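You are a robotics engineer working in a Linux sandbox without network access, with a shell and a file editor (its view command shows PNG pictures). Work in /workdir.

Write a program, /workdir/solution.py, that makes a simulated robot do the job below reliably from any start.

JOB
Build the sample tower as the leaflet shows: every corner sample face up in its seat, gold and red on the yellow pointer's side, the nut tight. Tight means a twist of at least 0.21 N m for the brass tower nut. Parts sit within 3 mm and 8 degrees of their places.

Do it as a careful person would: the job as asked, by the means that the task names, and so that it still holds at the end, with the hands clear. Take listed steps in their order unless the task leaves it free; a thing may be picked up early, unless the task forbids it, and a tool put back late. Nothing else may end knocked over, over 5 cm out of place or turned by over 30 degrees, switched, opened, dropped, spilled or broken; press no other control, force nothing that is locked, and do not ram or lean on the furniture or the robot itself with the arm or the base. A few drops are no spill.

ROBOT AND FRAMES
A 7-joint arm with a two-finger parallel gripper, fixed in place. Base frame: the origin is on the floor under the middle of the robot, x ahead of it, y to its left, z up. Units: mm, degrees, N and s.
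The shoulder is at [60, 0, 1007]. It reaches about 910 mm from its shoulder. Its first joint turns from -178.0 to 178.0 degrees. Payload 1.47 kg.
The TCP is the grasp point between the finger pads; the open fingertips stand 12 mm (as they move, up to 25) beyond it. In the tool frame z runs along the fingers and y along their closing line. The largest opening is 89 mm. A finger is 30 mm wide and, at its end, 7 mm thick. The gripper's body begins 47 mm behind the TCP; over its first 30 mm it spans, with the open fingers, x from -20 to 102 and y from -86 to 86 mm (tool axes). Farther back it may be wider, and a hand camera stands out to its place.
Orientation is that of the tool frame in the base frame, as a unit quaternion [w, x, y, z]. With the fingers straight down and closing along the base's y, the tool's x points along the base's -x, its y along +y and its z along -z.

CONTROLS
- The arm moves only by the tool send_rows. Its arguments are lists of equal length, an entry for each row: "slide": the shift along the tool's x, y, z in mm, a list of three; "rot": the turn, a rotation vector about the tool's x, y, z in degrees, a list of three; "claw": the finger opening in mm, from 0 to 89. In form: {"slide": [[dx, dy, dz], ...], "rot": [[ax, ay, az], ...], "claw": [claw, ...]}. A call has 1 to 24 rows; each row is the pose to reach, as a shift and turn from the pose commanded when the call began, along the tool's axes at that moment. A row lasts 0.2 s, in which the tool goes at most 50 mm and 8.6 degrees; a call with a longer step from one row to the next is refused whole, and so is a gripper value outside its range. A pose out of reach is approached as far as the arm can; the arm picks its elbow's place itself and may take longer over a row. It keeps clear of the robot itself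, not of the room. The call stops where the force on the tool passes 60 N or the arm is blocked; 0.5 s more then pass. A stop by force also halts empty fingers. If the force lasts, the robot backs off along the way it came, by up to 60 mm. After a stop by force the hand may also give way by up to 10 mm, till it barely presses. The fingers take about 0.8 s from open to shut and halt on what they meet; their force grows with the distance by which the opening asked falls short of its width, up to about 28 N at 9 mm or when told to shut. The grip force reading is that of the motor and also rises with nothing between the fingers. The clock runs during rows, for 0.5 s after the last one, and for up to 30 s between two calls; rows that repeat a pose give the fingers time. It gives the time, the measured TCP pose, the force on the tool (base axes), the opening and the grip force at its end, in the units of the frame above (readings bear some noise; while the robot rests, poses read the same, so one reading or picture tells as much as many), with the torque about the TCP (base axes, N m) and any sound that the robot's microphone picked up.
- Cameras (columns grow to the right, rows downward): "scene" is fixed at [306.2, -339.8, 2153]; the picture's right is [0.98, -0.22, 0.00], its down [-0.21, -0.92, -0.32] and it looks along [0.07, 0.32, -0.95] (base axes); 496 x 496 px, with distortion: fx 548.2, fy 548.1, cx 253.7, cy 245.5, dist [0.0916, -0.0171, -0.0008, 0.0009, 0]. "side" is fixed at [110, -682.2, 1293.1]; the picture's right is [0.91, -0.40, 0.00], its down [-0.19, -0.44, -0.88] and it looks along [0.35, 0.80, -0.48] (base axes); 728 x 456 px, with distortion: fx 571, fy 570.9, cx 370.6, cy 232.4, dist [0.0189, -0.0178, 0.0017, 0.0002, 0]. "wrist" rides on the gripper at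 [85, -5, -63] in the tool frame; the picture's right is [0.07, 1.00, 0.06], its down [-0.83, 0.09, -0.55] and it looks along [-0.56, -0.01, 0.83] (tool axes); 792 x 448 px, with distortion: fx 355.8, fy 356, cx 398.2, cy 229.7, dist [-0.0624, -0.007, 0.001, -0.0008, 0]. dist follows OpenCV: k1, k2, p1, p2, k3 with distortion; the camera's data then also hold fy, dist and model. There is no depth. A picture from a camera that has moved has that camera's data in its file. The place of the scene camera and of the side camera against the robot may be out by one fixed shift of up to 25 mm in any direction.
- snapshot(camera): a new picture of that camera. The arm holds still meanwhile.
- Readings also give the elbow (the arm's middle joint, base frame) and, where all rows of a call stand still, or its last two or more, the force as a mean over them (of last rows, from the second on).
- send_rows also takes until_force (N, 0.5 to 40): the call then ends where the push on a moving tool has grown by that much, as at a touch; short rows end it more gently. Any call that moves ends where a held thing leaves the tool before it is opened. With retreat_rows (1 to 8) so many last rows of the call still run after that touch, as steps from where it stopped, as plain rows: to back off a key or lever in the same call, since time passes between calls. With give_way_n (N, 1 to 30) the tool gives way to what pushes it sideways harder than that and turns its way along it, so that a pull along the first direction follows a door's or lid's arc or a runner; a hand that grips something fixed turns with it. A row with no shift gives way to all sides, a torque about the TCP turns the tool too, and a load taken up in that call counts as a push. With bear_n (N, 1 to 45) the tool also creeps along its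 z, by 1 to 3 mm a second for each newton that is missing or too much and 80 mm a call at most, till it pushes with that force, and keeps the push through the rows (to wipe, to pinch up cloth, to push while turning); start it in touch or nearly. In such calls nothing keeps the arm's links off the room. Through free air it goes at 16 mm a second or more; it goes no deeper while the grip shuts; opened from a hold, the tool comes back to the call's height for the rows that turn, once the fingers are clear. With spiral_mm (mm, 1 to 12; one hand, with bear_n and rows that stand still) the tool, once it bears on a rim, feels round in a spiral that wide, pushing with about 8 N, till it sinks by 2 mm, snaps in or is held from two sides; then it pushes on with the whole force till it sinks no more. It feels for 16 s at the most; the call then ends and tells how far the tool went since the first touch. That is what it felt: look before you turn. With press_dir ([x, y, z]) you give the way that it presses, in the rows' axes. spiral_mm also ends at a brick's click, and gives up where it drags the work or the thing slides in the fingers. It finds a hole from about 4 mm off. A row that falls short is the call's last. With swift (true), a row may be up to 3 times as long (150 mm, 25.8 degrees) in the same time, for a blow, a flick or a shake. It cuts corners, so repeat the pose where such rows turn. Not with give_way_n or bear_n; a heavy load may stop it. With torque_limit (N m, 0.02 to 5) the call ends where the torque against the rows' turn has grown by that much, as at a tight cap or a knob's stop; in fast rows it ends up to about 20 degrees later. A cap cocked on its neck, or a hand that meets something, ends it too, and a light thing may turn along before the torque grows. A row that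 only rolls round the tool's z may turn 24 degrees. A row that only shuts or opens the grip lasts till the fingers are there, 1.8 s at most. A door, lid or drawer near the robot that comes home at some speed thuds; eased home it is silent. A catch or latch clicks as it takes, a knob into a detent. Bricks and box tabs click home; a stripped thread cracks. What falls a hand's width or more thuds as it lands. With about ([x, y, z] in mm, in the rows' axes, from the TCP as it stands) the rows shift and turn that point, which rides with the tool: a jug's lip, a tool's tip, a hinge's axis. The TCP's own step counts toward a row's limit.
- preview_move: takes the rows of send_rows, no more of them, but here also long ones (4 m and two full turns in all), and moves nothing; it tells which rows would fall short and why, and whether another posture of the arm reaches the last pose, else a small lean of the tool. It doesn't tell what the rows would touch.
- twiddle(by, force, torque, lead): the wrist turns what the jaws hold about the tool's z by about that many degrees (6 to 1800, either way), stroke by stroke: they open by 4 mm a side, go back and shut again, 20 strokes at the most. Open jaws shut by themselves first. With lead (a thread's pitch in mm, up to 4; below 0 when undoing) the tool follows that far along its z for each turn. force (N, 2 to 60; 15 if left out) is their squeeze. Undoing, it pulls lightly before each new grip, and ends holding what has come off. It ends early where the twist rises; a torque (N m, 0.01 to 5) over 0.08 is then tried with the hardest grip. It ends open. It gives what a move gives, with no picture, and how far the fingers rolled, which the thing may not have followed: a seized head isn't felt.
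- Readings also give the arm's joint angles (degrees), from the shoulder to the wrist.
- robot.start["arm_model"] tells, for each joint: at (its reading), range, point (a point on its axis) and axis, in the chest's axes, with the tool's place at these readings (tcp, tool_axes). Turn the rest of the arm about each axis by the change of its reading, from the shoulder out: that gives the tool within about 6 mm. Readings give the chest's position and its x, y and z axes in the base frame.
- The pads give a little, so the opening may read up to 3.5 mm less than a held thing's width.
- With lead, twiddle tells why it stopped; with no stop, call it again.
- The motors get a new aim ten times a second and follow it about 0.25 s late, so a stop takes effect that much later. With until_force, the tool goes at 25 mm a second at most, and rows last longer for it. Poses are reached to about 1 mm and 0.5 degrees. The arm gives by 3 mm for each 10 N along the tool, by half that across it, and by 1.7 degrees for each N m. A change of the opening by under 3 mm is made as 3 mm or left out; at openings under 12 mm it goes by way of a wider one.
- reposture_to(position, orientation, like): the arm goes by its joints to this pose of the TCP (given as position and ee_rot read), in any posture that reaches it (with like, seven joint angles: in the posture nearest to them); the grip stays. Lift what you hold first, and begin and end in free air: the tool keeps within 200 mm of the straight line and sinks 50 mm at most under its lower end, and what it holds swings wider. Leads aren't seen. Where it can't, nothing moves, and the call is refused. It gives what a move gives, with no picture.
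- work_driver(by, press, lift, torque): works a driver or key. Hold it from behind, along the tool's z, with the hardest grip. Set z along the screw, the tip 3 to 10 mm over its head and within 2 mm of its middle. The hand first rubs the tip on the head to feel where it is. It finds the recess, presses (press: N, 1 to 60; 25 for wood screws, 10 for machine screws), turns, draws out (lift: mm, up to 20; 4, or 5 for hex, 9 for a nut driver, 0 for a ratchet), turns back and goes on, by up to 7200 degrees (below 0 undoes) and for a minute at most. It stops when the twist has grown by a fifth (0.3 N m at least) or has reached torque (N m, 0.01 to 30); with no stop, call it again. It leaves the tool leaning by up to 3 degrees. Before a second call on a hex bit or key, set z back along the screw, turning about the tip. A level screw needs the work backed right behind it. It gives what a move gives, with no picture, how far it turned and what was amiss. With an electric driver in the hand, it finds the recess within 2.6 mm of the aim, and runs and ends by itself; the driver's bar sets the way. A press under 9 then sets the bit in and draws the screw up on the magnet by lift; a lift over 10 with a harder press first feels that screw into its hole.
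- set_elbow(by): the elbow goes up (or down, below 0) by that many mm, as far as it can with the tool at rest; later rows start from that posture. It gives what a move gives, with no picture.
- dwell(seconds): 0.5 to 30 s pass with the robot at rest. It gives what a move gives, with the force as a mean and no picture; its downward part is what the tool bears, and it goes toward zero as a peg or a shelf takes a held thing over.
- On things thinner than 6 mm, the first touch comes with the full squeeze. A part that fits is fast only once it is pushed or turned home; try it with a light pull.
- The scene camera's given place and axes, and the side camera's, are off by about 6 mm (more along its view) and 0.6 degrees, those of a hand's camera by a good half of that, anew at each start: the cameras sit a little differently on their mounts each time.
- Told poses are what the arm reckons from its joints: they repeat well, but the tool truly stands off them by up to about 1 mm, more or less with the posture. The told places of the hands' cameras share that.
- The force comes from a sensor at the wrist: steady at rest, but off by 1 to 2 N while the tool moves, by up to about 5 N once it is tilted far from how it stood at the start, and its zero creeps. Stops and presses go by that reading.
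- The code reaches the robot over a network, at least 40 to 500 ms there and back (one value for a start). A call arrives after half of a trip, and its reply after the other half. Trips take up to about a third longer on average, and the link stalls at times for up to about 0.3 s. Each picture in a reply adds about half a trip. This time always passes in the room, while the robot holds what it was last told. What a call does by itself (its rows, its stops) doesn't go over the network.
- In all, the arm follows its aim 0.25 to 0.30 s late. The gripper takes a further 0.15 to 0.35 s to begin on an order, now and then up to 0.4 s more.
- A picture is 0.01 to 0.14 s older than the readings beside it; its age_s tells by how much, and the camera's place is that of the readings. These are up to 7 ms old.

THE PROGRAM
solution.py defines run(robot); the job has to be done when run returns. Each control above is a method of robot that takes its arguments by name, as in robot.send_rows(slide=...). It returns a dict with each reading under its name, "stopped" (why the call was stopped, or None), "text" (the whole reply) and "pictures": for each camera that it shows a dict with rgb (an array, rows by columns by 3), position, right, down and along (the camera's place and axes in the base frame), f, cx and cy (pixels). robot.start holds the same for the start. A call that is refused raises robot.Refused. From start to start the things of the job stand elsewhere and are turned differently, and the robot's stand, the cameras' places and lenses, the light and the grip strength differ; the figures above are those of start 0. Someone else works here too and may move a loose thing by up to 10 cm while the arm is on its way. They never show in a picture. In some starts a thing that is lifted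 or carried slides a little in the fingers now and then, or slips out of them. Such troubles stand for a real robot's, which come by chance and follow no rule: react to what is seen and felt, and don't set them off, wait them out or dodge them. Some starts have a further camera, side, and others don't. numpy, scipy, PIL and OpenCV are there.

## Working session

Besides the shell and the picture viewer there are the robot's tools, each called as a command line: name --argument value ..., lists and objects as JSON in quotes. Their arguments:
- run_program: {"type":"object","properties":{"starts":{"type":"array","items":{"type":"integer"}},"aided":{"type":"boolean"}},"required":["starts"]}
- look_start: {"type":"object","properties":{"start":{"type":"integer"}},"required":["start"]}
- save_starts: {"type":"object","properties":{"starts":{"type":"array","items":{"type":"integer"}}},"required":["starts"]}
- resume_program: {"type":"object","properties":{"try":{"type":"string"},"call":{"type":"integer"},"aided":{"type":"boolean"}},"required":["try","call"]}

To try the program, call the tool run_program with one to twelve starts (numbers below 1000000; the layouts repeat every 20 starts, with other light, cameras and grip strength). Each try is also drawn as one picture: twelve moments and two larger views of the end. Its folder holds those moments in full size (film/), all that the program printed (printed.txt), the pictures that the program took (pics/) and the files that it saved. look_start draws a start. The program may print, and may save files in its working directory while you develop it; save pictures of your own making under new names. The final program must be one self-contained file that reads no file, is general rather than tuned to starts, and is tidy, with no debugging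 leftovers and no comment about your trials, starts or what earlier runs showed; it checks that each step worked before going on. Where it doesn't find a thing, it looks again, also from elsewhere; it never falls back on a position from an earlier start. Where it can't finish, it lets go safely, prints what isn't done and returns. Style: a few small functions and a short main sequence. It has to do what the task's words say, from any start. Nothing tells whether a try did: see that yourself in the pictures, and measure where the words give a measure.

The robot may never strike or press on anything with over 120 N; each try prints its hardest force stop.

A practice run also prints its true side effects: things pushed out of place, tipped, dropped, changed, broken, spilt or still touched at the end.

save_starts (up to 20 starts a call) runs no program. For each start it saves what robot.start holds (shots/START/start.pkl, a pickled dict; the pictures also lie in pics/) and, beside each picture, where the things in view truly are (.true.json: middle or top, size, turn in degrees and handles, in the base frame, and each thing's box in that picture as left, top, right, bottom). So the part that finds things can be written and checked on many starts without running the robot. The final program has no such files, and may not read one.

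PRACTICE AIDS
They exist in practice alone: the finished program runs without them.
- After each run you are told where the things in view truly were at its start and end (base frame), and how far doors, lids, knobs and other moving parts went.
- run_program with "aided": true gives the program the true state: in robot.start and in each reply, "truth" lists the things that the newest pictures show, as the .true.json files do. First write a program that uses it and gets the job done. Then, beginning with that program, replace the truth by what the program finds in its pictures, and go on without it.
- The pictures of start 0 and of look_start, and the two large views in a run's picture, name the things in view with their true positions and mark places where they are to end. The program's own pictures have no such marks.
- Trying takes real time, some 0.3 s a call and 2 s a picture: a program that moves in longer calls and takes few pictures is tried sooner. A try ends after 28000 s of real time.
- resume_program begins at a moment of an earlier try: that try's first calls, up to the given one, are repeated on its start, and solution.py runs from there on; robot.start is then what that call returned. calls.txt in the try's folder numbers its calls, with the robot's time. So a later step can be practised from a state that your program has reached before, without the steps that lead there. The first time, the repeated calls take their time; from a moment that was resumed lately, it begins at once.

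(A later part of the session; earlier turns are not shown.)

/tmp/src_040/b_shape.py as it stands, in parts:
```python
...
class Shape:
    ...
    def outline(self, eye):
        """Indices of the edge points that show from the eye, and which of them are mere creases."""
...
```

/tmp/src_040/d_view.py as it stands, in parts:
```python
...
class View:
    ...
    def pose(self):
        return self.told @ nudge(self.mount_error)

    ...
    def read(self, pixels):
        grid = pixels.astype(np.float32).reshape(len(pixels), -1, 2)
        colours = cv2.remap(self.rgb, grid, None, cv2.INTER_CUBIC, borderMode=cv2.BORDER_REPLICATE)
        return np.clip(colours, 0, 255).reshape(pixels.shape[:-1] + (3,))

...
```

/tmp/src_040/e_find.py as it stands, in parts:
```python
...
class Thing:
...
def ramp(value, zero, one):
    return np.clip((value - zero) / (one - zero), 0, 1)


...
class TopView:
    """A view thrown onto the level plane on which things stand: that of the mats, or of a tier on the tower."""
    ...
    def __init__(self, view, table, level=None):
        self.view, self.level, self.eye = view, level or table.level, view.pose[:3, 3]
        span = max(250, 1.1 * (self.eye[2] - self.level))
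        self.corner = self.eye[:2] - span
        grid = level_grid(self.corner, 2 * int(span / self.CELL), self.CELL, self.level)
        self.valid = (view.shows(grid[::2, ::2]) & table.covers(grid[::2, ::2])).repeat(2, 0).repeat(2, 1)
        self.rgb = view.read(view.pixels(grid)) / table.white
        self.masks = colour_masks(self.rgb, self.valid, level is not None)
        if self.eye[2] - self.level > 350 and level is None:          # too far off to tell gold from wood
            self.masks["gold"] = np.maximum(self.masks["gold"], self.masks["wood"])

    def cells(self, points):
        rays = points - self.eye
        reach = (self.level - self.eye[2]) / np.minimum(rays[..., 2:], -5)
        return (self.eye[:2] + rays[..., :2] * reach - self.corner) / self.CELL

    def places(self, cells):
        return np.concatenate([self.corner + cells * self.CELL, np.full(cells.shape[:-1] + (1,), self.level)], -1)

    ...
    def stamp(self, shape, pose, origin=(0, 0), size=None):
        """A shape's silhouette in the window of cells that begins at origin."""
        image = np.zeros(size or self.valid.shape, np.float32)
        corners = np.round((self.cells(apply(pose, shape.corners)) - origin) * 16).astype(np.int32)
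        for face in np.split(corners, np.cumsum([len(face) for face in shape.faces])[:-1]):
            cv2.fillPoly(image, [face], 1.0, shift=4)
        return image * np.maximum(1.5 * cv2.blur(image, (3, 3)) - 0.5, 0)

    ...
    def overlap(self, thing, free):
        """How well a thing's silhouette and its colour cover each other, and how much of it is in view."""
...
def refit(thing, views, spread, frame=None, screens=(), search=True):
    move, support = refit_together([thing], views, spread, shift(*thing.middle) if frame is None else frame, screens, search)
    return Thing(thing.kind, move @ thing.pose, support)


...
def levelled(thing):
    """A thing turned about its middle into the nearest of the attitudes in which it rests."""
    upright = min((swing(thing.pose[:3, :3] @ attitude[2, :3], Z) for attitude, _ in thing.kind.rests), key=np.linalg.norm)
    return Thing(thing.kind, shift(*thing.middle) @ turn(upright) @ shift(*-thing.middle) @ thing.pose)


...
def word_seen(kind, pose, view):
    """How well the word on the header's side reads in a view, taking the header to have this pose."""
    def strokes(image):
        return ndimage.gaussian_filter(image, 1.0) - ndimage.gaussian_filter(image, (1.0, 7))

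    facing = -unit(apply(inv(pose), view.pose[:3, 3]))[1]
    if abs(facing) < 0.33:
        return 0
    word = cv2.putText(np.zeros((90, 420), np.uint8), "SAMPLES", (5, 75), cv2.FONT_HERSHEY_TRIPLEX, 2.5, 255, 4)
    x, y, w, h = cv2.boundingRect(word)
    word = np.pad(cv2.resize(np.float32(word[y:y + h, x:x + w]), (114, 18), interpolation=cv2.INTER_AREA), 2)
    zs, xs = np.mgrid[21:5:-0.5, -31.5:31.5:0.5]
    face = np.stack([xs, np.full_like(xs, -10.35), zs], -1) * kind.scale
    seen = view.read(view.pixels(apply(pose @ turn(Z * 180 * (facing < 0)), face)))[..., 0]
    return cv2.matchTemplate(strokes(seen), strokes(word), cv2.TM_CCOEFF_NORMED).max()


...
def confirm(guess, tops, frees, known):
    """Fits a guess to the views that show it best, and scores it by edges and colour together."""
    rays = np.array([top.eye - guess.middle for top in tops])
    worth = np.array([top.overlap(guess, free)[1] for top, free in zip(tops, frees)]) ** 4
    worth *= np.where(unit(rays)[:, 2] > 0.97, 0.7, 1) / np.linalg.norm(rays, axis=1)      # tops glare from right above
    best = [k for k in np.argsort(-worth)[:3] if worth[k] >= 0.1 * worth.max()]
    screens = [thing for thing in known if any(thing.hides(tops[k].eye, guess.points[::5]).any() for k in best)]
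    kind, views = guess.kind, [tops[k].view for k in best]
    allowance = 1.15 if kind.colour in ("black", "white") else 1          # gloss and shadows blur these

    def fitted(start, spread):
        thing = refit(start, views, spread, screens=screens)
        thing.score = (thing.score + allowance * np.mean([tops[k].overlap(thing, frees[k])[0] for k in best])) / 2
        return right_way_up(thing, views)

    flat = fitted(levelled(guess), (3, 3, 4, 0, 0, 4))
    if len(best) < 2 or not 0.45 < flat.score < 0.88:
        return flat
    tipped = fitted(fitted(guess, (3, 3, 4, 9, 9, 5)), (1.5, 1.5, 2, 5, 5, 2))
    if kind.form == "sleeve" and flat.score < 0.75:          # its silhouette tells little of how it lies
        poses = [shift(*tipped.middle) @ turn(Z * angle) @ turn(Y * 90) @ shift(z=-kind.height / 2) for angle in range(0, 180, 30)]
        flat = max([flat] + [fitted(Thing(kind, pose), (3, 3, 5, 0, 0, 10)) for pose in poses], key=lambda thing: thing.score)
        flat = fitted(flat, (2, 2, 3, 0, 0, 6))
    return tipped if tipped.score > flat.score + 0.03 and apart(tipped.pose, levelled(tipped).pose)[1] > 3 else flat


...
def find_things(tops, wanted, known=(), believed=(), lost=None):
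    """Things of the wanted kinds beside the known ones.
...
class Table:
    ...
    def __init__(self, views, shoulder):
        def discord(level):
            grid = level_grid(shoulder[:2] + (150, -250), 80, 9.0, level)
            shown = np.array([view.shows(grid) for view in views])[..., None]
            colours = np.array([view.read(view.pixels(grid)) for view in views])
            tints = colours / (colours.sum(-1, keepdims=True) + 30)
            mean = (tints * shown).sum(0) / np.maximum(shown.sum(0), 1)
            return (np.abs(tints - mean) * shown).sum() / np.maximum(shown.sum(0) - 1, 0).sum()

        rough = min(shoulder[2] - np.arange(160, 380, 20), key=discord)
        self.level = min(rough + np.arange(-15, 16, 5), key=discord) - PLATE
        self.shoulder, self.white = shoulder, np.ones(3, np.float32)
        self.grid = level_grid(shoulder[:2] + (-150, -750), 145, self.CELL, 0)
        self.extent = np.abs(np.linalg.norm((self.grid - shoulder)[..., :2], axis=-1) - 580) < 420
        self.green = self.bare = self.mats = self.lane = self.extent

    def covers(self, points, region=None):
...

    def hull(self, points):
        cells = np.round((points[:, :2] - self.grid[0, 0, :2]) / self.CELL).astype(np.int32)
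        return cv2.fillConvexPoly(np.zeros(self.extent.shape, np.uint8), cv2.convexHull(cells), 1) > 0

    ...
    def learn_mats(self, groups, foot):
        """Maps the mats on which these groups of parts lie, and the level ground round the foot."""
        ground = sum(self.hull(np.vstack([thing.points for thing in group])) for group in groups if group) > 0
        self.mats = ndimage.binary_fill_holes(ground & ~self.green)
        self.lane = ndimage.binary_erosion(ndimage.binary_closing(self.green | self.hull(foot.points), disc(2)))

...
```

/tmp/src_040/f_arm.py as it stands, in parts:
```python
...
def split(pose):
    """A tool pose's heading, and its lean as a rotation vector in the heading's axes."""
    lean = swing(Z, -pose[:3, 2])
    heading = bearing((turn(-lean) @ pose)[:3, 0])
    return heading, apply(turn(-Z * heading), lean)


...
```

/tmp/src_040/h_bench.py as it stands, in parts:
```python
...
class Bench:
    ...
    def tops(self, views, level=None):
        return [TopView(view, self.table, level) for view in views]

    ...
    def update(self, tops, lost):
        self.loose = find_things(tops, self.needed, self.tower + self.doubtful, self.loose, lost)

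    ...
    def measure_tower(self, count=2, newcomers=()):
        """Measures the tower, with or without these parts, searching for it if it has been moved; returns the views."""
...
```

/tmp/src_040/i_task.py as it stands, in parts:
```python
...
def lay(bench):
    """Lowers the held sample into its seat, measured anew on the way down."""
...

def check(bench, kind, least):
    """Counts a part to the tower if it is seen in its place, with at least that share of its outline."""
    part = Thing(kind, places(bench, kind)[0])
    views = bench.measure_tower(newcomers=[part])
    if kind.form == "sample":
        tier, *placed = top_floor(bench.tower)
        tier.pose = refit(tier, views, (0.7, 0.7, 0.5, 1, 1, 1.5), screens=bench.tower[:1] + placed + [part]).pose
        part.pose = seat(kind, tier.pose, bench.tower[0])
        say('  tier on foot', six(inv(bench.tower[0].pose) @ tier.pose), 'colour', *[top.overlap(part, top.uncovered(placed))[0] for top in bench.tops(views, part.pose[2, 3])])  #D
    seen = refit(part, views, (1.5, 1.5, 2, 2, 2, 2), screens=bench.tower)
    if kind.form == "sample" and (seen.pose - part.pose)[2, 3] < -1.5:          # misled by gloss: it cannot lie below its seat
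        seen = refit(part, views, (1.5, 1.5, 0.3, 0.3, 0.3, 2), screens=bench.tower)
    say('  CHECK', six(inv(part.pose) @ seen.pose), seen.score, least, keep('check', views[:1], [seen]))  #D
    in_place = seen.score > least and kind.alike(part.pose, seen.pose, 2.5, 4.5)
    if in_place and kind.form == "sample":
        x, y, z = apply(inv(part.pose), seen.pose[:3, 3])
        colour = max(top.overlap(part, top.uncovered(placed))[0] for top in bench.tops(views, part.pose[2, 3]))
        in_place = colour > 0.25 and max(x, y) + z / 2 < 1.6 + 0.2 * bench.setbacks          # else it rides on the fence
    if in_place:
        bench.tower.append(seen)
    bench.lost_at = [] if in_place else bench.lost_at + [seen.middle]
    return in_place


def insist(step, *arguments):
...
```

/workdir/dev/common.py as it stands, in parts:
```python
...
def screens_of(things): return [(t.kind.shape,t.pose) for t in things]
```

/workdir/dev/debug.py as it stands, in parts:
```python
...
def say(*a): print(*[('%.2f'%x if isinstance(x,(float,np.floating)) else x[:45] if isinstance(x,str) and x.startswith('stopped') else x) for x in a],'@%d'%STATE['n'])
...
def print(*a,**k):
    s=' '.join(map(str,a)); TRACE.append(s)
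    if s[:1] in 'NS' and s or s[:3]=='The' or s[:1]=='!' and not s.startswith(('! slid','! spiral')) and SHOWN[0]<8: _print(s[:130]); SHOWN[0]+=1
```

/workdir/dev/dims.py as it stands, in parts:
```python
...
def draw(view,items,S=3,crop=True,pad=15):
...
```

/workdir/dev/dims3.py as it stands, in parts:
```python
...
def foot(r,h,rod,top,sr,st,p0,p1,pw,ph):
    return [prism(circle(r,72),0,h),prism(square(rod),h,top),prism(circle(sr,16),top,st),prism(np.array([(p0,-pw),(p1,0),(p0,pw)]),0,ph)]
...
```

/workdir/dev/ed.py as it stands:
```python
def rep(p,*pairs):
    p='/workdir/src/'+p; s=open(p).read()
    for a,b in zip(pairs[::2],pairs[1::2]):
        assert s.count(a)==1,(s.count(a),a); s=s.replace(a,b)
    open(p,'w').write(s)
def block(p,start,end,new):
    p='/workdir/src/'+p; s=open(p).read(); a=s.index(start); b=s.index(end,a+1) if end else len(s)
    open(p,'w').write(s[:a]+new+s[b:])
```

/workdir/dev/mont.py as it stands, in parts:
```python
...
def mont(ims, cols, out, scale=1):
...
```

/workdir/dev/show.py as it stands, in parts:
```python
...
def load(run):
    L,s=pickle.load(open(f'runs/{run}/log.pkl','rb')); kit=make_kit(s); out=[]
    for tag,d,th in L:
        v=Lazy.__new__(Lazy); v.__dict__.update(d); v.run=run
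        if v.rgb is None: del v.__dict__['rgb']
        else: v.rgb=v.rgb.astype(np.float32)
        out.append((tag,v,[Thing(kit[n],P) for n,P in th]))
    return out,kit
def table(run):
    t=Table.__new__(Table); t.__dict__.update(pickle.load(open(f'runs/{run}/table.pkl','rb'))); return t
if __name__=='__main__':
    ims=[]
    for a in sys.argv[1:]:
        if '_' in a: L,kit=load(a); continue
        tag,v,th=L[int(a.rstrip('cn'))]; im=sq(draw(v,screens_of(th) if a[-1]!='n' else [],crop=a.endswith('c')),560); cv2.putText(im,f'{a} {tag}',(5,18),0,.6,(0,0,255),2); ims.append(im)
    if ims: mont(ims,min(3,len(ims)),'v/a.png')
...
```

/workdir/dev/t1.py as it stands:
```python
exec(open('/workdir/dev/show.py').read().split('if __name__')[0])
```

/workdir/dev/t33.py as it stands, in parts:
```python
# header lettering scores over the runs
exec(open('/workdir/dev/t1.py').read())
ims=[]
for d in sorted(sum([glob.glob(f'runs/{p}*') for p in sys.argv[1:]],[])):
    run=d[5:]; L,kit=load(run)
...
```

View /workdir/v/a.png

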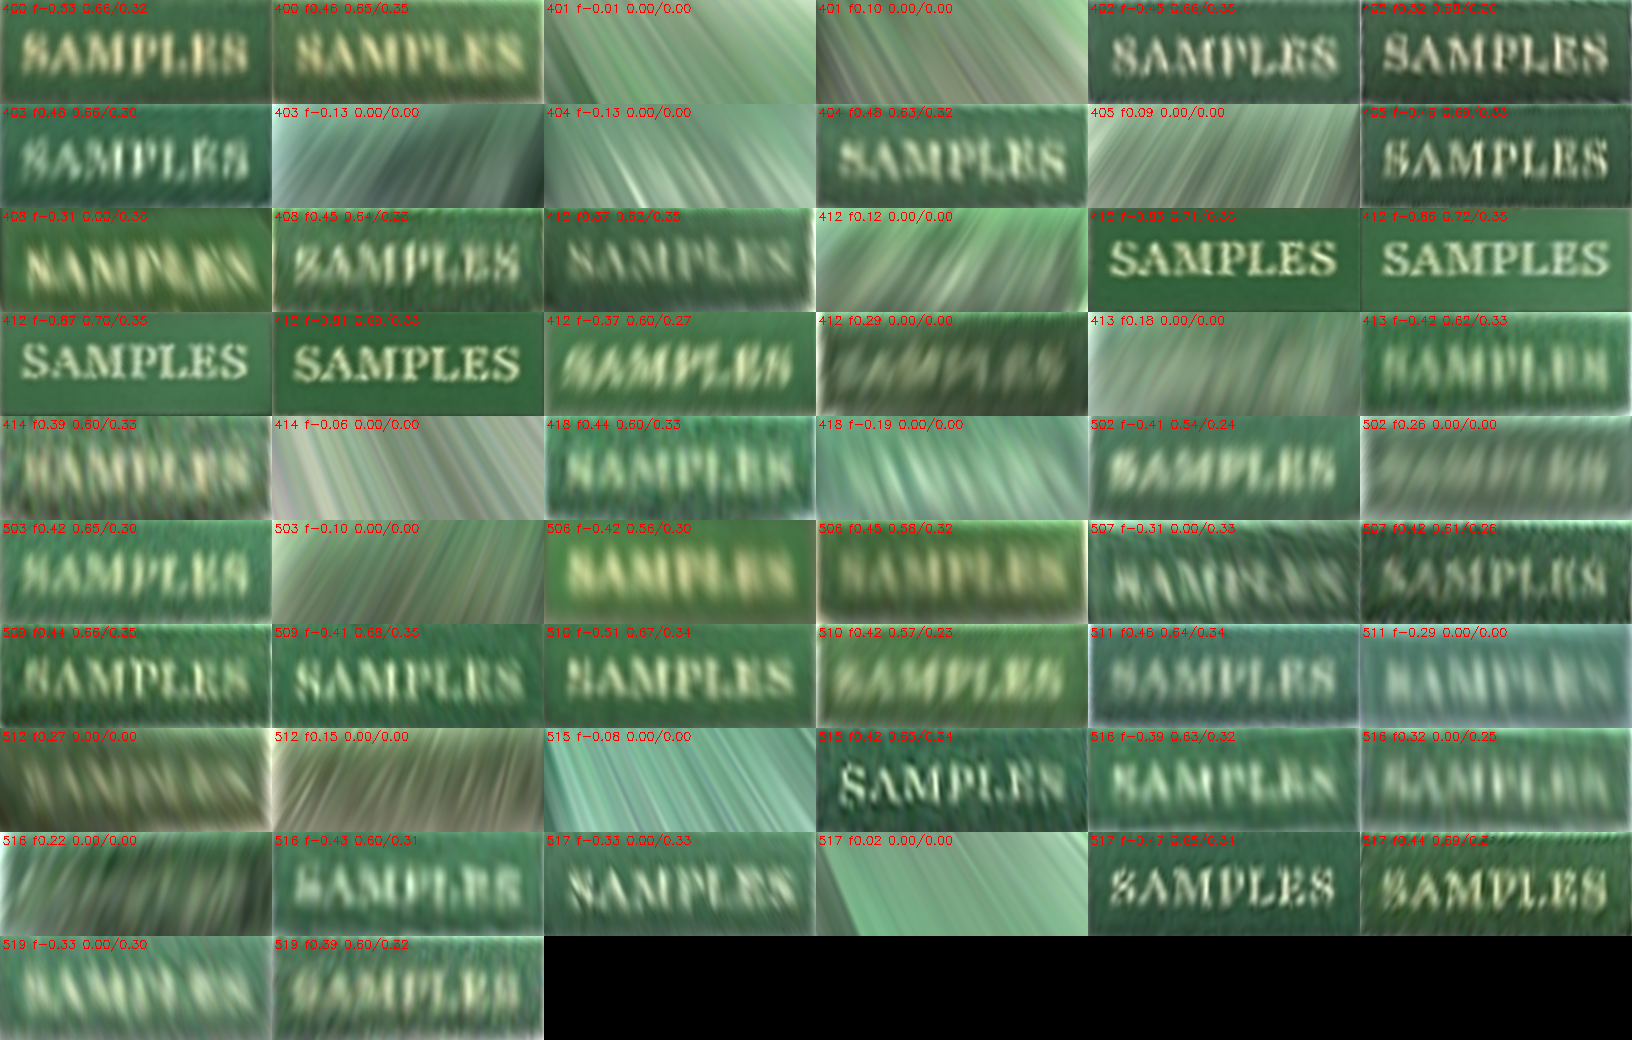

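```bash
cd /workdir && python3 - <<'EOF'
import sys; sys.path.insert(0,'dev')
from ed import *
rep('e_find.py', '''    """How well the word on the header's side reads in a view, taking the header to have this pose."""''',
'''    """How much better than by chance the word on the header's side reads in a view, if it has this pose."""''',
'''    if abs(facing) < 0.33:''','''    if abs(facing) < 0.2:''',
'''    return cv2.matchTemplate(strokes(seen), strokes(word), cv2.TM_CCOEFF_NORMED).max()''',
'''    return max(0, cv2.matchTemplate(strokes(seen), strokes(word), cv2.TM_CCOEFF_NORMED).max() - 0.4)''')
EOF
python3 dev/t33.py 039 040 | awk '{print $5,$7}' | tr '\n' ' '; echo; grep -n "weak" -B1 -A6 runs/040_start517/trace.txt runs/040_start519/trace.txt | cut -c28-170 | grep -v "not there"; grep "small white sample at" -B1 -A4 runs/040_start519/trace.txt | tail -6 | cut -c1-150; cat dev/resume.py | cut -c1-220
```

```text
0.26/0.00 0.25/0.00 0.00/0.00 0.00/0.00 0.26/0.00 0.28/0.00 0.26/0.00 0.00/0.00 0.00/0.00 0.23/0.00 0.00/0.00 0.29/0.00 0.21/0.00 0.24/0.00 0.22/0.00 0.00/0.00 0.31/0.00 0.32/0.00 0.30/0.00 0.29/0.00 0.20/0.00 0.11/0.00 0.00/0.00 0.22/0.00 0.20/0.00 0.00/0.00 0.20/0.00 0.00/0.00 0.14/0.00 0.08/0.00 0.25/0.00 0.00/0.00 0.16/0.00 0.18/0.00 0.20/0.00 0.21/0.00 0.26/0.00 0.28/0.00 0.27/0.00 0.17/0.00 0.24/0.00 0.18/0.00 0.14/0.00 0.00/0.00 0.00/0.00 0.25/0.00 0.23/0.00 0.17/0.00 0.01/0.00 0.20/0.00 0.26/0.00 0.00/0.00 0.25/0.00 0.29/0.00 0.17/0.00 0.20/0.00 
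-129- inspect [ 554.1 -215.   761.9] 11 / 11 #104 @279
:130:! weak medium blue sample at [ 556.9 -217.4  748.9] tilt 0.00 0.66 @279
-131- inspect [ 411.7 -310.1  760.6] 10 / 11 #106 @286
-132-! overview for medium blue sample @286
-133- inspect [591.   64.5 845.2] 10 / 11 #108 @311
-134- inspect [504.4 191.1 754.9] 10 / 11 #110 @318
-135- inspect [550.9 -29.3 754.9] 10 / 11 #112 @324
-136- inspect [718.5 121.1 754.9] 10 / 11 #114 @330

-143- inspect [ 556.9 -217.4  757.2] 11 / 11 #126 @386
:144:! weak medium blue sample at [ 557.  -217.2  749.4] tilt 0.00 0.66 @386
-145-  plan 0.61 57.19 inf @386
-146-  pre [-0.2 -0.7 -0.   0.   0.   0.2] 0.64 room 10.02 #127 @389
-147-  down None [ 0.1 -0.3 -0.3 -0.1  0.1  0. ] [-14.  29.  -8. 111.   6.  40.  82.] @390
-148-  route [  0  15  15  15  15  15  15  15  15  15  15  15  15  15  15  15  15  15  15 180 180 180 180 180 180 180 180 180] 0.00 5 @392
-149-! slid medium blue sample [-0.8  0.5  4.3 -0.   0.3 -0.1] 0.91 57.30 #128 @396
-150-  tier [-0.3 -0.1  0.3 -0.1 -0.1  0.1] 0.89 #129 @396

-201- inspect [ 506.  -157.   748.2] 6 / 6 #151 @399
:202:! weak small white sample at [ 506.2 -157.1  741.4] tilt 0.00 0.68 @399
-203-! overview for small white sample @399
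-204- inspect [ 860.3 -347.3  743.8] 6 / 6 #153 @420
-206- inspect [561.6 206.9 876.2] 6 / 6 #155 @424
-207- inspect [583.4 296.5 877.2] 5 / 6 #157 @428

-222- inspect [833.2 352.  748.2] 6 / 6 #173 @499
:223:! weak small white sample at [864.5 359.7 739.6] tilt 0.00 0.70 @499
-224- inspect [510.8 356.6 741.7] 6 / 6 #175 @505
-225- inspect [691.7 532.9 745.8] 6 / 6 #177 @510
-227- inspect [864.5 359.7 747.3] 6 / 6 #178 @513
:228:! weak small white sample at [863.4 359.8 738.7] tilt 0.00 0.69 @513
-229-  plan inf None inf @513
-230-Trouble with the small white sample: there is no way to take the small white sample
-231-! 1183.70 small white sample : there is no way to take the small white sample [817. 215. 943.] 88.80 @513
-232-  tower [ 0.4  0.1 -0.1  0.   0.   0. ] 0.86 0.74 #180 @521
-233-  tier on foot [ -0.1  -0.  133.   -0.1   0.   90. ] colour 0.03 0.09 @521
-234-  CHECK [ 0.   2.3 -0.2 -0.   0.  -0.6] 0.49 0.68 #181 @521

-237- inspect [863.4 359.8 746.3] 6 / 6 #184 @528
:238:! weak small white sample at [863.3 359.8 737.8] tilt 0.00 0.70 @528
-239-! overview for small white sample @528
-240- inspect [ 505.7 -156.7  748.5] 6 / 6 #186 @550
-241-small white sample at [ 506.1 -157.   741.1] tilt 0.00 0.81 @550
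-242-  plan 0.46 42.56 inf @550
-243-  pre [0.1 0.1 0.  0.  0.  0. ] 0.88 room 8.28 #187 @553
-244-  down None [-0.1  0.2  0.7 -0.4 -0.2  0.1] [-16.  18.  -4. 130.   2.  31. -37.] @554
 inspect [ 505.7 -156.7  748.5] 6 / 6 #186 @550
small white sample at [ 506.1 -157.   741.1] tilt 0.00 0.81 @550
  plan 0.46 42.56 inf @550
  pre [0.1 0.1 0.  0.  0.  0. ] 0.88 room 8.28 #187 @553
  down None [-0.1  0.2  0.7 -0.4 -0.2  0.1] [-16.  18.  -4. 130.   2.  31. -37.] @554
  route [  0   0   0   0   0   0   0   0   0   0   0   0   0 180 180 180 180 180 180 180 180] 0.00 5 @556
# usage: resume.py RUN view_idx n_parts [lostx losty] -> dev/extra.py (bench state before logged view idx)
exec(open('/workdir/dev/t14.py').read().split("\nif __name__")[0])
import base64,zlib
run,k,n=sys.argv[1],int(sys.argv[2]),int(sys.argv[3]); L,kit=load(run)
ki=max(i for i in range(k+1) if L[i][0]=='inspect'); b=bench_at(run,(ki,),0); b.tower=[[th for g,v,th in L[:k] if g=='tower'][-1][0]]; tower_at(b,run,k)
sv=[(v,th) for g,v,th in L if g=='survey']; tops=b.tops([v for v,_ in sv]); foot=max((t.foot_guess(kit['foot']) for t in tops),key=lambda g:g.score)
clutter=b.table.clutter(tops,sv[0][1]+[foot]); m=b.table.mats; b.table.learn_mats([sv[0][1]],foot); b.table.mats=m
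need=[k.name for k in b.needed]; loose=[t for t in b.loose if t.kind.name in need and not(len(sys.argv)>4 and t.kind.name==need[0])]
S=dict(table=b.table.__dict__,err=sv[0][0].mount_error,scale=kit['foot'].scale,clutter=clutter,tower=[(t.kind.name,t.pose) for t in b.tower],loose=[(t.kind.name,t.pose) for t in loose],
       lost=[np.array([*map(float,sys.argv[4:6]),b.table.level])] if len(sys.argv)>4 else [])
print(len(b.tower),need[:2],len(loose))
open('dev/extra.py','w').write(f'''
import base64,zlib
def _run(robot):
    S=pickle.loads(zlib.decompress(base64.b64decode({base64.b64encode(zlib.compress(pickle.dumps(S)))!r})))
    b=STATE['bench']=Bench(robot); b.table=Table.__new__(Table); b.table.__dict__.update(S['table']); b.arm.mount_error[:]=S['err']; b.scale=S['scale']; b.kit=make_kit(b.scale)
    b.clutter=S['clutter']; b.tower=[Thing(b.kit[n],P) for n,P in S['tower']]; b.loose=[Thing(b.kit[n],P,.8) for n,P in S['loose']]; b.lost_at=S['lost']
    b.stand_back(); b.measure_tower()
    try:
        for _ in range({n}): add(b,b.needed[0])
    except Trouble as t: print('Stopped',t)
    b.stand_back(); print('The end',len(b.tower),b.tight)
''')
```

```bash
cd /workdir && cat > dev/crop.py <<'EOF'
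# crop.py RUN "kind" idx.. [RUN "kind" idx..]: crops round that kind, with its colour mask
exec(open('/workdir/dev/t1.py').read())
ims=[]; args=iter(sys.argv[1:])
for a in args:
    if '_' in a: L,kit=load(a); tb=table(a); name=next(args); continue
    tag,v,th=L[int(a)]; t=[t for t in th if t.kind.name==name]
    im=sq(draw(v,screens_of(t),pad=25),330); cv2.putText(im,f'{a} {tag}',(5,18),0,.6,(0,0,255),2); ims.append(im)
    top=TopView(v,tb); c=top.cells(t[0].middle).astype(int); m=top.masks[t[0].kind.colour]; s=top.stamp(t[0].kind.blob,t[0].pose)
    ims.append(sq((np.dstack([m,m,s])*255).astype(np.uint8)[max(0,c[1]-35):c[1]+35,max(0,c[0]-35):c[0]+35],330)); print(a,top.overlap(t[0],top.valid),refit(t[0],[v],(.1,)*6,search=False).score)
mont(ims,4,'v/a.png')
EOF
python3 dev/crop.py 040_start517 "medium blue sample" 103 104 040_start519 "small white sample" 150 151 172 173
```

```text
103 (np.float32(0.74728787), np.float32(0.99830794)) 0.7836059959498357
104 (np.float32(0.5180518), np.float32(0.99841356)) 0.5807720434891384
150 (np.float32(0.63891244), np.float32(0.99733335)) 0.7873930386529095
151 (np.float32(0.33818522), np.float32(0.99736387)) 0.8041558229883938
172 (np.float32(0.69264203), np.float32(0.75672644)) 0.5379411976663823
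173 (np.float32(0.67605907), np.float32(0.9970902)) 0.6178272938072783
```

View /workdir/v/a.png

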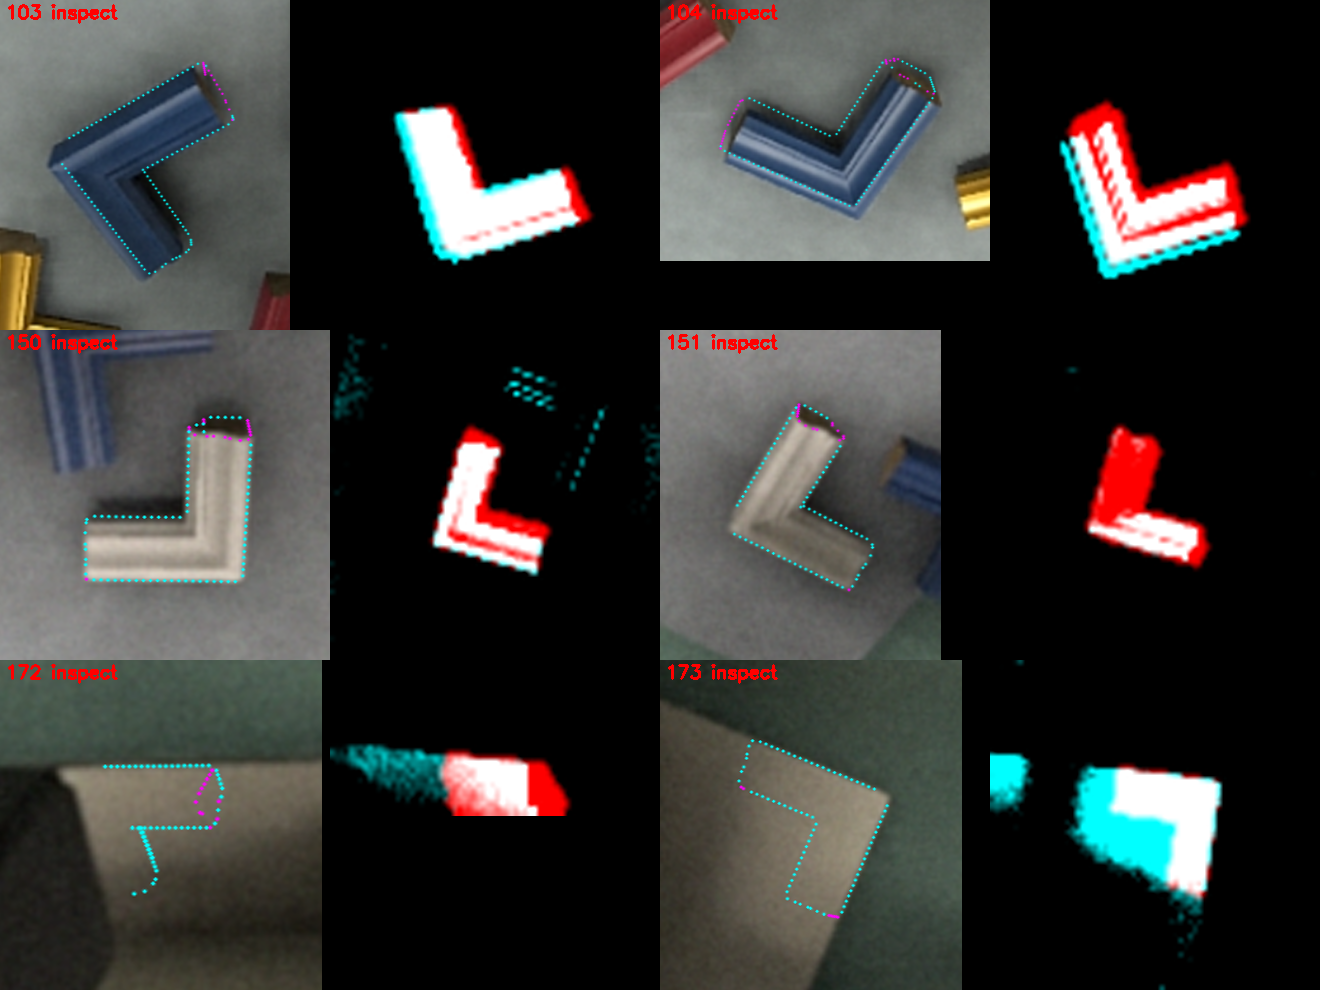

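```bash
cd /workdir && cat src/d_view.py
```

```text
# ---------------------------------------------------------------- pictures

def fingertip(opening):
    """How far the fingertips stand beyond the TCP."""
    return np.sqrt(55.0 ** 2 - (opening / 2 - 9.0) ** 2) - 29.9


def finger_boxes(opening):
    """The fingers and their links as (low corner, high corner) in the tool frame."""
    tip, pad = fingertip(opening), opening / 2
    one = [((-16, pad, tip - 22), (16, pad + 8, tip)), ((-16, pad, tip - 38), (16, pad + 13, tip - 22)),
           ((-17, pad, tip - 50), (17, pad + 24, tip - 38)), ((-17, min(pad, 12), -47), (17, pad + 34, tip - 50))]
    return one + [((a[0], -b[1], a[2]), (b[0], -a[1], b[2])) for a, b in one]


class View:
    """A picture of the wrist camera, with the hand's pose and opening."""

    def __init__(self, picture, hand, opening, mount_error):
        self.rgb = np.asarray(picture["rgb"], np.float32)
        self.focal = np.array([picture["f"], picture.get("fy", picture["f"])])
        self.centre = np.array([picture["cx"], picture["cy"]])
        self.dist = np.asarray(picture.get("dist", np.zeros(5)), float)
        u, _, vt = np.linalg.svd(np.array([picture[k] for k in ("right", "down", "along")], float).T)
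        self.told = shift(*picture["position"])
        self.told[:3, :3] = u @ vt
        self.hand, self.opening, self.mount_error = hand, opening, mount_error

    @property
    def pose(self):
        return self.told @ nudge(self.mount_error)

    def lens(self, points):
        """Pixels of points that are given in the camera's frame."""
        depth = np.maximum(points[..., 2], np.hypot(points[..., 0], points[..., 1]) / 1.7)
        x, y = points[..., 0] / depth, points[..., 1] / depth
        k1, k2, p1, p2, k3 = self.dist
        r2 = x * x + y * y
        gain = 1 + r2 * (k1 + r2 * (k2 + r2 * k3))
        bent = [x * gain + 2 * p1 * x * y + p2 * (r2 + 2 * x * x), y * gain + p1 * (r2 + 2 * y * y) + 2 * p2 * x * y]
        return np.stack(bent, -1) * self.focal + self.centre

    def pixels(self, points):
        return self.lens(apply(inv(self.pose), points))

    def read(self, pixels):
        grid = pixels.astype(np.float32).reshape(len(pixels), -1, 2)
        colours = cv2.remap(self.rgb, grid, None, cv2.INTER_CUBIC, borderMode=cv2.BORDER_REPLICATE)
        return np.clip(colours, 0, 255).reshape(pixels.shape[:-1] + (3,))

    def shows(self, points):
        """Which points are in the picture and not behind the hand."""
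        local = apply(inv(self.pose), points)
        pixels = self.lens(local)
        shown = np.hypot(local[..., 0], local[..., 1]) < 1.6 * local[..., 2]
        shown &= ((pixels > 3) & (pixels < np.array(self.rgb.shape[1::-1]) - 4)).all(-1)
        eye = apply(inv(self.hand), self.pose[:3, 3])
        slopes = 1 / (apply(inv(self.hand), points) - eye + 1e-9)
        for low, high in finger_boxes(self.opening) + [((-30, -52, -150), (30, 52, -45))]:
            a, b = (np.array(low) - (1, 0.7, 1) - eye) * slopes, (np.array(high) + (1, 0.7, 1) - eye) * slopes
            shown &= np.minimum(a, b).max(-1).clip(0) > np.maximum(a, b).min(-1).clip(None, 1)
        return shown


# ---------------------------------------------------------------- fitting shapes to the edges in pictures

class Edges:
    """A shape's outline in one view, with the picture's edge strength across it."""
    STEP = 0.5

    def __init__(self, view, shape, in_camera, reach, screens):
        shown, crease = shape.outline(inv(in_camera)[:3, 3])
        points = shape.points[shown]
        pixels = view.lens(apply(in_camera, points))
        along = view.lens(apply(in_camera, points + shape.tangents[shown])) - pixels
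        length, along = np.linalg.norm(along, axis=1), unit(along)
        across = along[:, ::-1] * (1, -1)
        world = apply(view.pose @ in_camera, points)
        keep = view.shows(world)
        for screen in screens:
            keep &= ~screen.hides(view.pose[:3, 3], world)
        weights = np.minimum(length, 1.5) * np.where(crease, 0.4, 1.0)
        a, b = cKDTree(pixels).query_pairs(4.5, output_type="ndarray").T
        gap = np.abs(((pixels[a] - pixels[b]) * across[a]).sum(1))
        twin = (gap > 0.6) & (gap < 3.5) & (np.abs((along[a] * along[b]).sum(1)) > 0.98)
        crowded = np.unique(np.r_[a[twin], b[twin]])
        weights[crowded] *= np.where(crease[crowded], 0.02, 0.3)
        self.view, self.points, self.pixels = view, points[keep], pixels[keep]
        self.across, self.weights = across[keep], weights[keep]
        self.offsets = np.arange(-reach, reach + 0.1, self.STEP)
        self.strength = self.measure(along[keep]) if keep.any() else np.zeros((0, len(self.offsets)))

    def measure(self, along):
        steps = np.arange(self.offsets[0] - 2, self.offsets[-1] + 2.1, self.STEP)
        line = self.pixels[:, None] + steps[:, None] * self.across[:, None]
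        colours = sum(self.view.read(line + k * along[:, None]) for k in (-1.2, 0, 1.2)) / 3
        slope = ndimage.gaussian_filter1d(colours, 1.2, 1, order=1) / self.STEP
        level = ndimage.uniform_filter1d(colours.mean(2), 25, 1) + 40
        return (np.linalg.norm(slope, axis=2) / level)[:, 4:-4]

    def moved(self, in_camera):
        """How far each point moves across its edge, in pixels, if the shape stands so."""
        return ((self.view.lens(apply(in_camera, self.points)) - self.pixels) * self.across).sum(1)


def best_draw(strength, slopes, weights, reach):
    """Searches the parameters at random, ever more narrowly, for the most edge under the outline."""
    random = np.random.default_rng(0)
    merit = strength / (strength + 0.06)
    size = slopes.shape[1]
    draws, spread = random.normal(size=(1500, size)), 1.0
    for blur in (2.5, 1.8, 1.2, 0.8, 0.5):
        table = ndimage.gaussian_filter1d(merit, blur / Edges.STEP, 1)
        table -= 0.5 * ndimage.gaussian_filter1d(merit, 3 * blur / Edges.STEP, 1)
        table[:, [0, -1]] = table.mean()
        columns = np.clip((draws @ slopes.T + reach) / Edges.STEP + 0.5, 0, merit.shape[1] - 1).astype(int)
        scores = table[np.arange(len(table)), columns] @ weights / weights.sum() - 0.001 * (draws ** 2).sum(1)
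        best = draws[np.argsort(-scores)[:20]]
        spread *= 0.5
        steps = best[random.integers(20, size=600)] - best[random.integers(20, size=600)]
        draws = np.r_[best, np.repeat(best, 30, 0) + 0.5 * steps + 0.4 * spread * random.normal(size=(600, size))]
    return best[0]


def nearest_peaks(strength, offsets):
    """For each point the offset and strength of the likeliest edge near it."""
    left, middle, right = strength[:, :-2], strength[:, 1:-1], strength[:, 2:]
    merit = ((middle > left) & (middle >= right)) * middle * np.exp(-(offsets[1:-1] / 1.6) ** 2)
    at = np.arange(len(merit)), merit.argmax(1)
    fine = 0.5 * (right[at] - left[at]) / np.maximum(2 * middle[at] - left[at] - right[at], 1e-9)
    return offsets[1:-1][at[1]] + np.clip(fine, -1, 1) * Edges.STEP, middle[at] * (merit[at] > 0)


def fit(pairs, place, size, search=True, screens=(), start=None):
    """Finds the parameters x that lay the shapes' outlines on the pictures' edges.

    pairs lists (view, shape), place(x) gives each pair's pose in its camera, and x is expected to be
    of order one. Returns x and the share of the outlines that lies on an edge.
    """
    x = np.zeros(size) if start is None else np.array(start, float)
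    for reach in (20, 3, 3, 2.5) if search else (3, 3, 2.5):
        edges = [Edges(view, shape, pose, reach, screens) for (view, shape), pose in zip(pairs, place(x))]
        weights = np.concatenate([e.weights for e in edges])
        if weights.sum() < 5:
            return x, 0.0
        strength = np.vstack([e.strength for e in edges])
        slopes = np.array([np.concatenate([e.moved(pose) for e, pose in zip(edges, place(x + 0.01 * step))])
                           for step in np.eye(size)]).T / 0.01
        if reach > 3:
            some = slice(None, None, 1 + len(weights) // 500)
            x = x + best_draw(strength[some], slopes[some], weights[some], reach)
            continue
        found, peak = nearest_peaks(strength, edges[0].offsets)
        clear = weights * peak ** 2 / (peak ** 2 + 0.03 ** 2)
        change = np.zeros(size)
        for width in (1.5, 1.0, 0.7, 0.7):
            trust = clear / (1 + ((found - slopes @ change) / width) ** 2) ** 2
            change = np.linalg.solve((slopes.T * trust) @ slopes + np.eye(size), slopes.T @ (trust * found) - x)
        x = x + change
    return x, clear[np.abs(found - slopes @ change) < 0.9].sum() / weights.sum()
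```

```bash
cd /workdir && python3 - <<'EOF'
import sys; sys.path.insert(0,'dev')
from ed import *
rep('e_find.py', '''        self.view, self.level, self.eye = view, level or table.level, view.pose[:3, 3]''',
'''        self.view, self.table, self.level, self.eye = view, table, level or table.level, view.pose[:3, 3]''',
'''    allowance = 1.15 if kind.colour in ("black", "white") else 1          # gloss and shadows blur these
''','''    allowance = 1.15 if kind.colour in ("black", "white") else 1          # gloss and shadows blur these
    doubt = 0.12 * ramp(tops[0].table.off_ground(guess.middle), 80, 160)
''',
'''[0] for k in best])) / 2
''','''[0] for k in best])) / 2 - doubt
''',
'''        return flat
    tipped =''','''        return flat
    if flat.score < 0.8:          # a shadow may have drawn the outline away
        flat = max(flat, fitted(levelled(guess), (1, 1, 0.5, 0, 0, 3)), key=lambda thing: thing.score)
    tipped =''',
'''        self.green = self.bare = self.mats = self.lane = self.extent
''','''        self.green = self.bare = self.mats = self.lane = self.ground = self.extent
''',
'''    def hull(self, points):''','''    def off_ground(self, point):
        """How far a point is from the part of the table where the kit lay."""
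        return np.linalg.norm((self.grid[self.ground] - point)[:, :2], axis=1).min()

    def hull(self, points):''',
'''        ground = sum(self.hull(np.vstack([thing.points for thing in group])) for group in groups if group) > 0
        self.mats = ndimage.binary_fill_holes(ground & ~self.green)
''','''        clouds = [np.vstack([thing.points for thing in group]) for group in groups if group]
        self.ground = self.hull(np.vstack(clouds + [foot.points]))
        self.mats = ndimage.binary_fill_holes(np.any([self.hull(cloud) for cloud in clouds], 0) & ~self.green)
''')
rep('i_task.py','''def check(bench, kind, least):
    """Counts a part to the tower if it is seen in its place, with at least that share of its outline."""
    part = Thing(kind, places(bench, kind)[0])
    views = bench.measure_tower(newcomers=[part])''','''def check(bench, kind, least, count=2):
    """Counts a part to the tower if it is seen in its place, with at least that share of its outline."""
    part = Thing(kind, places(bench, kind)[0])
    views = bench.measure_tower(count, [part])''',
'''    if in_place:
        bench.tower.append(seen)
''','''    if in_place:
        bench.tower.append(seen)
    elif seen.score > least and count < 4:
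        say('! second look', kind.name)  #D
        return check(bench, kind, least, 4)
''')
EOF
cat dev/t14.py | head -30; cat dev/t1.py | head -12
```

```text
exec(open('/workdir/dev/t9.py').read().split("\nif __name__")[0])
def tower_at(b,run,k):
    L,kit=load(run); tr=open(f'runs/{run}/trace.txt').read().split('\n'); T=[]
    for i,l in enumerate(tr):
        if 'CHECK' in l and int(l.split('#')[1].split()[0])<k and not(tr[i+1].startswith((' @','! not in'))):
            t=L[int(l.split('#')[1].split()[0])][2][0]; T.append(Thing(b.kit[t.kind.name],t.pose))
    b.tower=b.tower[:1]+T
def chain(b,part,verbose=True):
    kind=part.kind; out=[]; ledge=b.ledge; loose=b.loose; b.loose=[t for t in loose if t.kind is not kind]+[part]
    for _ in range(5):
        t0=time.time(); pl=Planner(b,part); g=plan(b,pl,part); d=plan_regrasp(b,pl,part) if g.cost>7 else Grasp(np.inf)
        ok=g.cost<min(d.cost+4,30); w=g if ok else d
        out.append('%s t%.0f c%.0f'%('go' if ok else 're',tilt(part.pose),w.cost)+(' w%.0f l%.0f'%(w.width,180-tilt(w.start@w.hold))+'U'*(len(w.way)>2) if w.cost<1e3 else '')+' %.0fs'%(time.time()-t0))
        if ok or d.cost>45: break
        b.loose.remove(part); part=Thing(kind,d.goal,.8); b.loose.append(part); b.ledge=b.ledge[:0]
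    b.ledge,b.loose=ledge,loose
    return ok,out
if __name__=='__main__':
  for run,ks,p in(('022_start18',(160,161),(357,62,750)),('022_start8',(213,244),(600,75,750)),('022_start8',(213,218),(600,75,750)),('022_start2',(138,139),(517,133,757))):
    b=bench_at(run,ks,0); tower_at(b,run,ks[0]); kind=b.needed[0]; b.loose=[t for t in b.loose if t.kind is not kind]; p=np.array(p,float)
    b.inspect(p,kind); b.look_from=lambda P:P
    print([ (b.arm.polar(q)[3:].round(), (q@b.arm.mount)[:3,3].round()) for q in Bench.views_of(b,p)])
    for part in [t for t in b.loose if t.kind is kind]: print(kind.name,part.pose[:3,3],part.score,chain(b,part))
exec(open('/workdir/dev/show.py').read().split('if __name__')[0])
```

```bash
cd /workdir && python3 - <<'EOF'
s=open('dev/show.py').read()
s=s.replace("""t.__dict__.update(pickle.load(open(f'runs/{run}/table.pkl','rb'))); return t""","""t.__dict__.update(pickle.load(open(f'runs/{run}/table.pkl','rb')))
    if not hasattr(t,'ground'): t.ground=t.hull(t.grid[t.mats])
    return t""")
open('dev/show.py','w').write(s)
EOF
cat > dev/t34.py <<'EOF'
# re-run the logged target inspections that scored low
exec(open('/workdir/dev/t1.py').read())
for d in sorted(sum([glob.glob(f'runs/{p}*') for p in sys.argv[1:]],[])):
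    run=d[5:]; L,kit=load(run); tb=table(run)
    for l,nxt in itertools.pairwise(open(d+'/trace.txt').read().split('\n')):
        if ' at [' in nxt and 'tilt' in nxt and l.startswith(' inspect'):
            name=nxt.replace('! weak ','').split(' at [')[0]; old=float(nxt.split()[-2]); k=int(l.split('#')[1].split()[0])
            if old>0.78 or L[k-1][0]!='inspect': continue
            prev=[th for g,v,th in L[:k-1] if g in('inspect','survey')][-1]; known=[th for g,v,th in L[:k] if g=='tower'][-1]
            was=np.array(eval('['+','.join(nxt.split('[')[1].split(']')[0].split())+']'))
            bel=[Thing(t.kind,t.pose,.8) for t in prev]
            f=find_things([TopView(L[j][1],tb) for j in (k-1,k)],[t.kind for t in L[k][2]],known,bel)
            f=[t for t in f if t.kind.name==name]; t=min(f,key=lambda t:np.linalg.norm(t.pose[:3,3]-was),default=None)
            print(run[-3:],name,old,'->',t and (round(float(t.score),2),(t.pose[:3,3]-was).round(1).tolist(),round(t.pose[2,3]-tb.level,1).item()),flush=True)
EOF
(python3 dev/t34.py 039 > /tmp/o1 & python3 dev/t34.py 040 > /tmp/o2; wait; cat /tmp/o1 /tmp/o2)
```

```text
403 small white sample 0.78 -> (0.78, [-0.0, 0.0, 0.2], 0.4)
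404 small blue sample 0.75 -> (0.75, [-0.0, 0.0, 0.0], -2.1)
412 small white sample 0.75 -> (0.8, [607.0, 284.9, 1.0], 1.3)
413 large red sample 0.75 -> (0.75, [-0.0, -0.0, -0.1], -0.3)
413 large gold sample 0.75 -> (0.75, [0.0, 0.0, -0.0], -0.1)
413 medium white sample 0.78 -> (0.78, [-0.0, 0.0, -0.0], 1.1)
413 medium gold sample 0.75 -> (0.77, [-0.1, 1.3, 4.2], -0.5)
413 small gold sample 0.75 -> (0.75, [-0.0, 0.0, -0.0], -1.4)
414 medium blue sample 0.73 -> (0.78, [-3.4, 2.9, 0.7], -0.3)
414 medium gold sample 0.76 -> (0.76, [0.0, -0.0, -0.0], -1.4)
414 sleeve 0.78 -> (0.78, [0.0, -0.0, -0.0], -9.5)
418 medium gold sample 0.73 -> (0.73, [-0.0, -0.0, 0.0], -0.9)
418 small blue sample 0.74 -> (0.79, [0.8, 0.4, 2.6], 0.6)
418 small gold sample 0.73 -> (0.74, [-0.1, -0.8, 1.3], -0.4)
502 small white sample 0.73 -> (0.73, [-0.2, 0.2, -0.3], 0.2)
502 small red sample 0.76 -> (0.83, [-1.0, 1.8, 3.5], -0.5)
503 medium gold sample 0.76 -> (0.77, [0.1, -0.0, 0.3], 0.0)
503 small white sample 0.78 -> (0.78, [-0.0, -0.0, -0.0], 0.1)
506 medium gold sample 0.74 -> (0.74, [-0.0, -0.0, -0.0], 0.0)
506 small red sample 0.78 -> (0.78, [0.1, -0.1, -0.4], -0.2)
507 small white sample 0.74 -> (0.8, [250.6, 899.3, -2.1], -1.1)
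507 small gold sample 0.75 -> (0.77, [0.3, -0.3, 1.6], -6.1)
509 small white sample 0.74 -> (0.74, [0.0, 0.0, 0.0], -0.8)
510 small gold sample 0.78 -> (0.8, [23.0, 712.1, -0.3], -0.8)
511 large red sample 0.78 -> (0.78, [0.0, 0.0, -0.0], -1.3)
511 large gold sample 0.78 -> (0.78, [-0.0, 0.0, -0.1], -1.8)
511 large gold sample 0.77 -> (0.8, [-0.0, -0.0, -0.5], 35.9)
511 medium gold sample 0.74 -> (0.8, [0.9, 1.6, 2.1], 80.8)
511 small white sample 0.78 -> (0.78, [0.0, 0.0, 0.0], -0.4)
511 small blue sample 0.75 -> (0.76, [0.5, 1.3, 2.7], -0.6)
511 small gold sample 0.73 -> (0.73, [-0.0, -0.0, -0.0], -1.2)
512 medium white sample 0.78 -> (0.81, [2.5, 0.9, 3.9], 1.0)
512 small white sample 0.72 -> (0.72, [0.0, -0.0, 0.2], 0.8)
515 small white sample 0.78 -> (0.79, [0.1, 0.0, 0.2], 0.3)
515 small blue sample 0.78 -> (0.78, [-0.0, -0.0, -0.0], 0.8)
516 large gold sample 0.78 -> (0.8, [-0.1, -0.1, -1.7], 36.9)
517 medium blue sample 0.66 -> (0.83, [-2.2, 2.3, 4.6], 0.2)
517 medium blue sample 0.66 -> (0.73, [0.6, 1.4, 3.9], 0.0)
519 small white sample 0.68 -> (0.68, [-0.1, 0.0, -0.6], 0.1)
519 small white sample 0.7 -> (0.67, [-243.3, 84.9, 1.7], 0.6)
519 small white sample 0.69 -> (0.62, [-171.7, 173.1, -0.5], -2.5)
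519 small white sample 0.7 -> (0.8, [0.1, -0.0, 0.9], -2.0)
519 small red sample 0.76 -> (0.76, [0.0, 0.1, 0.5], -0.3)
```

```bash
cd /workdir && python3 - <<'EOF'
import sys; sys.path.insert(0,'dev')
from ed import *
rep('e_find.py', '''    if flat.score < 0.8:          # a shadow may have drawn the outline away
        flat = max(flat, fitted(levelled(guess), (1, 1, 0.5, 0, 0, 3)), key=lambda thing: thing.score)
''','''    flat = max(flat, fitted(levelled(guess), (1, 1, 0.5, 0, 0, 3)), key=lambda thing: thing.score)      # a wide fit may catch on shadows
''')
s=open('dev/t34.py').read().replace('if old>0.78 or','if not .78<old<.88 or').replace("            print(run[-3:]","            if t and 1<np.linalg.norm(t.pose[:3,3]-was)<50: print(run[-3:]")
open('dev/t34b.py','w').write(s)
EOF
(python3 dev/t34b.py 039 > /tmp/o1 & python3 dev/t34b.py 040 > /tmp/o2; wait; cat /tmp/o1 /tmp/o2)
python3 - <<'EOF'
import glob,re,numpy as np
P=[]
for f in glob.glob('/workdir/runs/0[34][90]_*/trace.txt'):
    T=open(f).read().split('\n'); name=''
    for l in T:
        if ' at [' in l: name=l.split(' at [')[0]
        if l.startswith('  pre '):
            v=[float(x) for x in re.findall(r'-?\d+\.\d*',l)]
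            P.append((v[6],np.linalg.norm(v[:3]).round(1),f[-13:-10],name))
print(len(P),np.percentile([p[0] for p in P],[1,3,5,10,50])); print([(a,float(b),c,d) for a,b,c,d in sorted(P)[:26]])
EOF
```

```text
Still running in the background as job /tmp/bash_jobs.1000/f614ebc3a0be (pid 11760).
```

```bash
cat /tmp/bash_jobs.1000/f614ebc3a0be/stdout; cat /tmp/bash_jobs.1000/f614ebc3a0be/stderr | tail -3
```

```text
412 large white sample 0.83 -> (0.84, [-0.3, -0.1, -1.3], -0.4)
413 small blue sample 0.79 -> (0.79, [-0.0, -0.1, 1.3], -1.2)
418 sleeve 0.85 -> (0.85, [-0.0, 0.3, 1.1], 0.7)
418 nut 0.83 -> (0.83, [0.2, 0.2, 1.2], -0.5)
511 large gold sample 0.86 -> (0.8, [-1.8, 2.0, -2.3], 32.7)
491 [0.412 0.66  0.745 0.81  0.93 ]
[(0.08, 0.4, '510', 'medium gold sample'), (0.08, 1.0, '402', 'medium gold sample'), (0.15, 0.8, '403', 'medium red sample'), (0.19, 1.7, '413', 'large tier'), (0.25, 1.3, '507', 'large red sample'), (0.43, 1.6, '414', 'large white sample'), (0.59, 1.6, '503', 'nut'), (0.6, 0.9, '413', 'nut'), (0.6, 1.0, '413', 'nut'), (0.6, 1.8, '506', 'small blue sample'), (0.63, 0.2, '413', 'small blue sample'), (0.63, 1.1, '418', 'nut'), (0.64, 0.5, '511', 'small blue sample'), (0.64, 0.7, '517', '! weak medium blue sample'), (0.66, 0.4, '414', 'medium blue sample'), (0.66, 1.8, '413', 'medium gold sample'), (0.66, 2.9, '516', 'medium gold sample'), (0.67, 0.1, '519', 'nut'), (0.71, 0.4, '503', 'small blue sample'), (0.71, 1.4, '512', 'medium white sample'), (0.72, 0.3, '414', 'nut'), (0.73, 0.1, '503', 'nut'), (0.73, 0.7, '515', 'nut'), (0.74, 0.2, '507', 'nut'), (0.74, 0.6, '511', 'large gold sample'), (0.75, 0.2, '404', 'sleeve')]
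```

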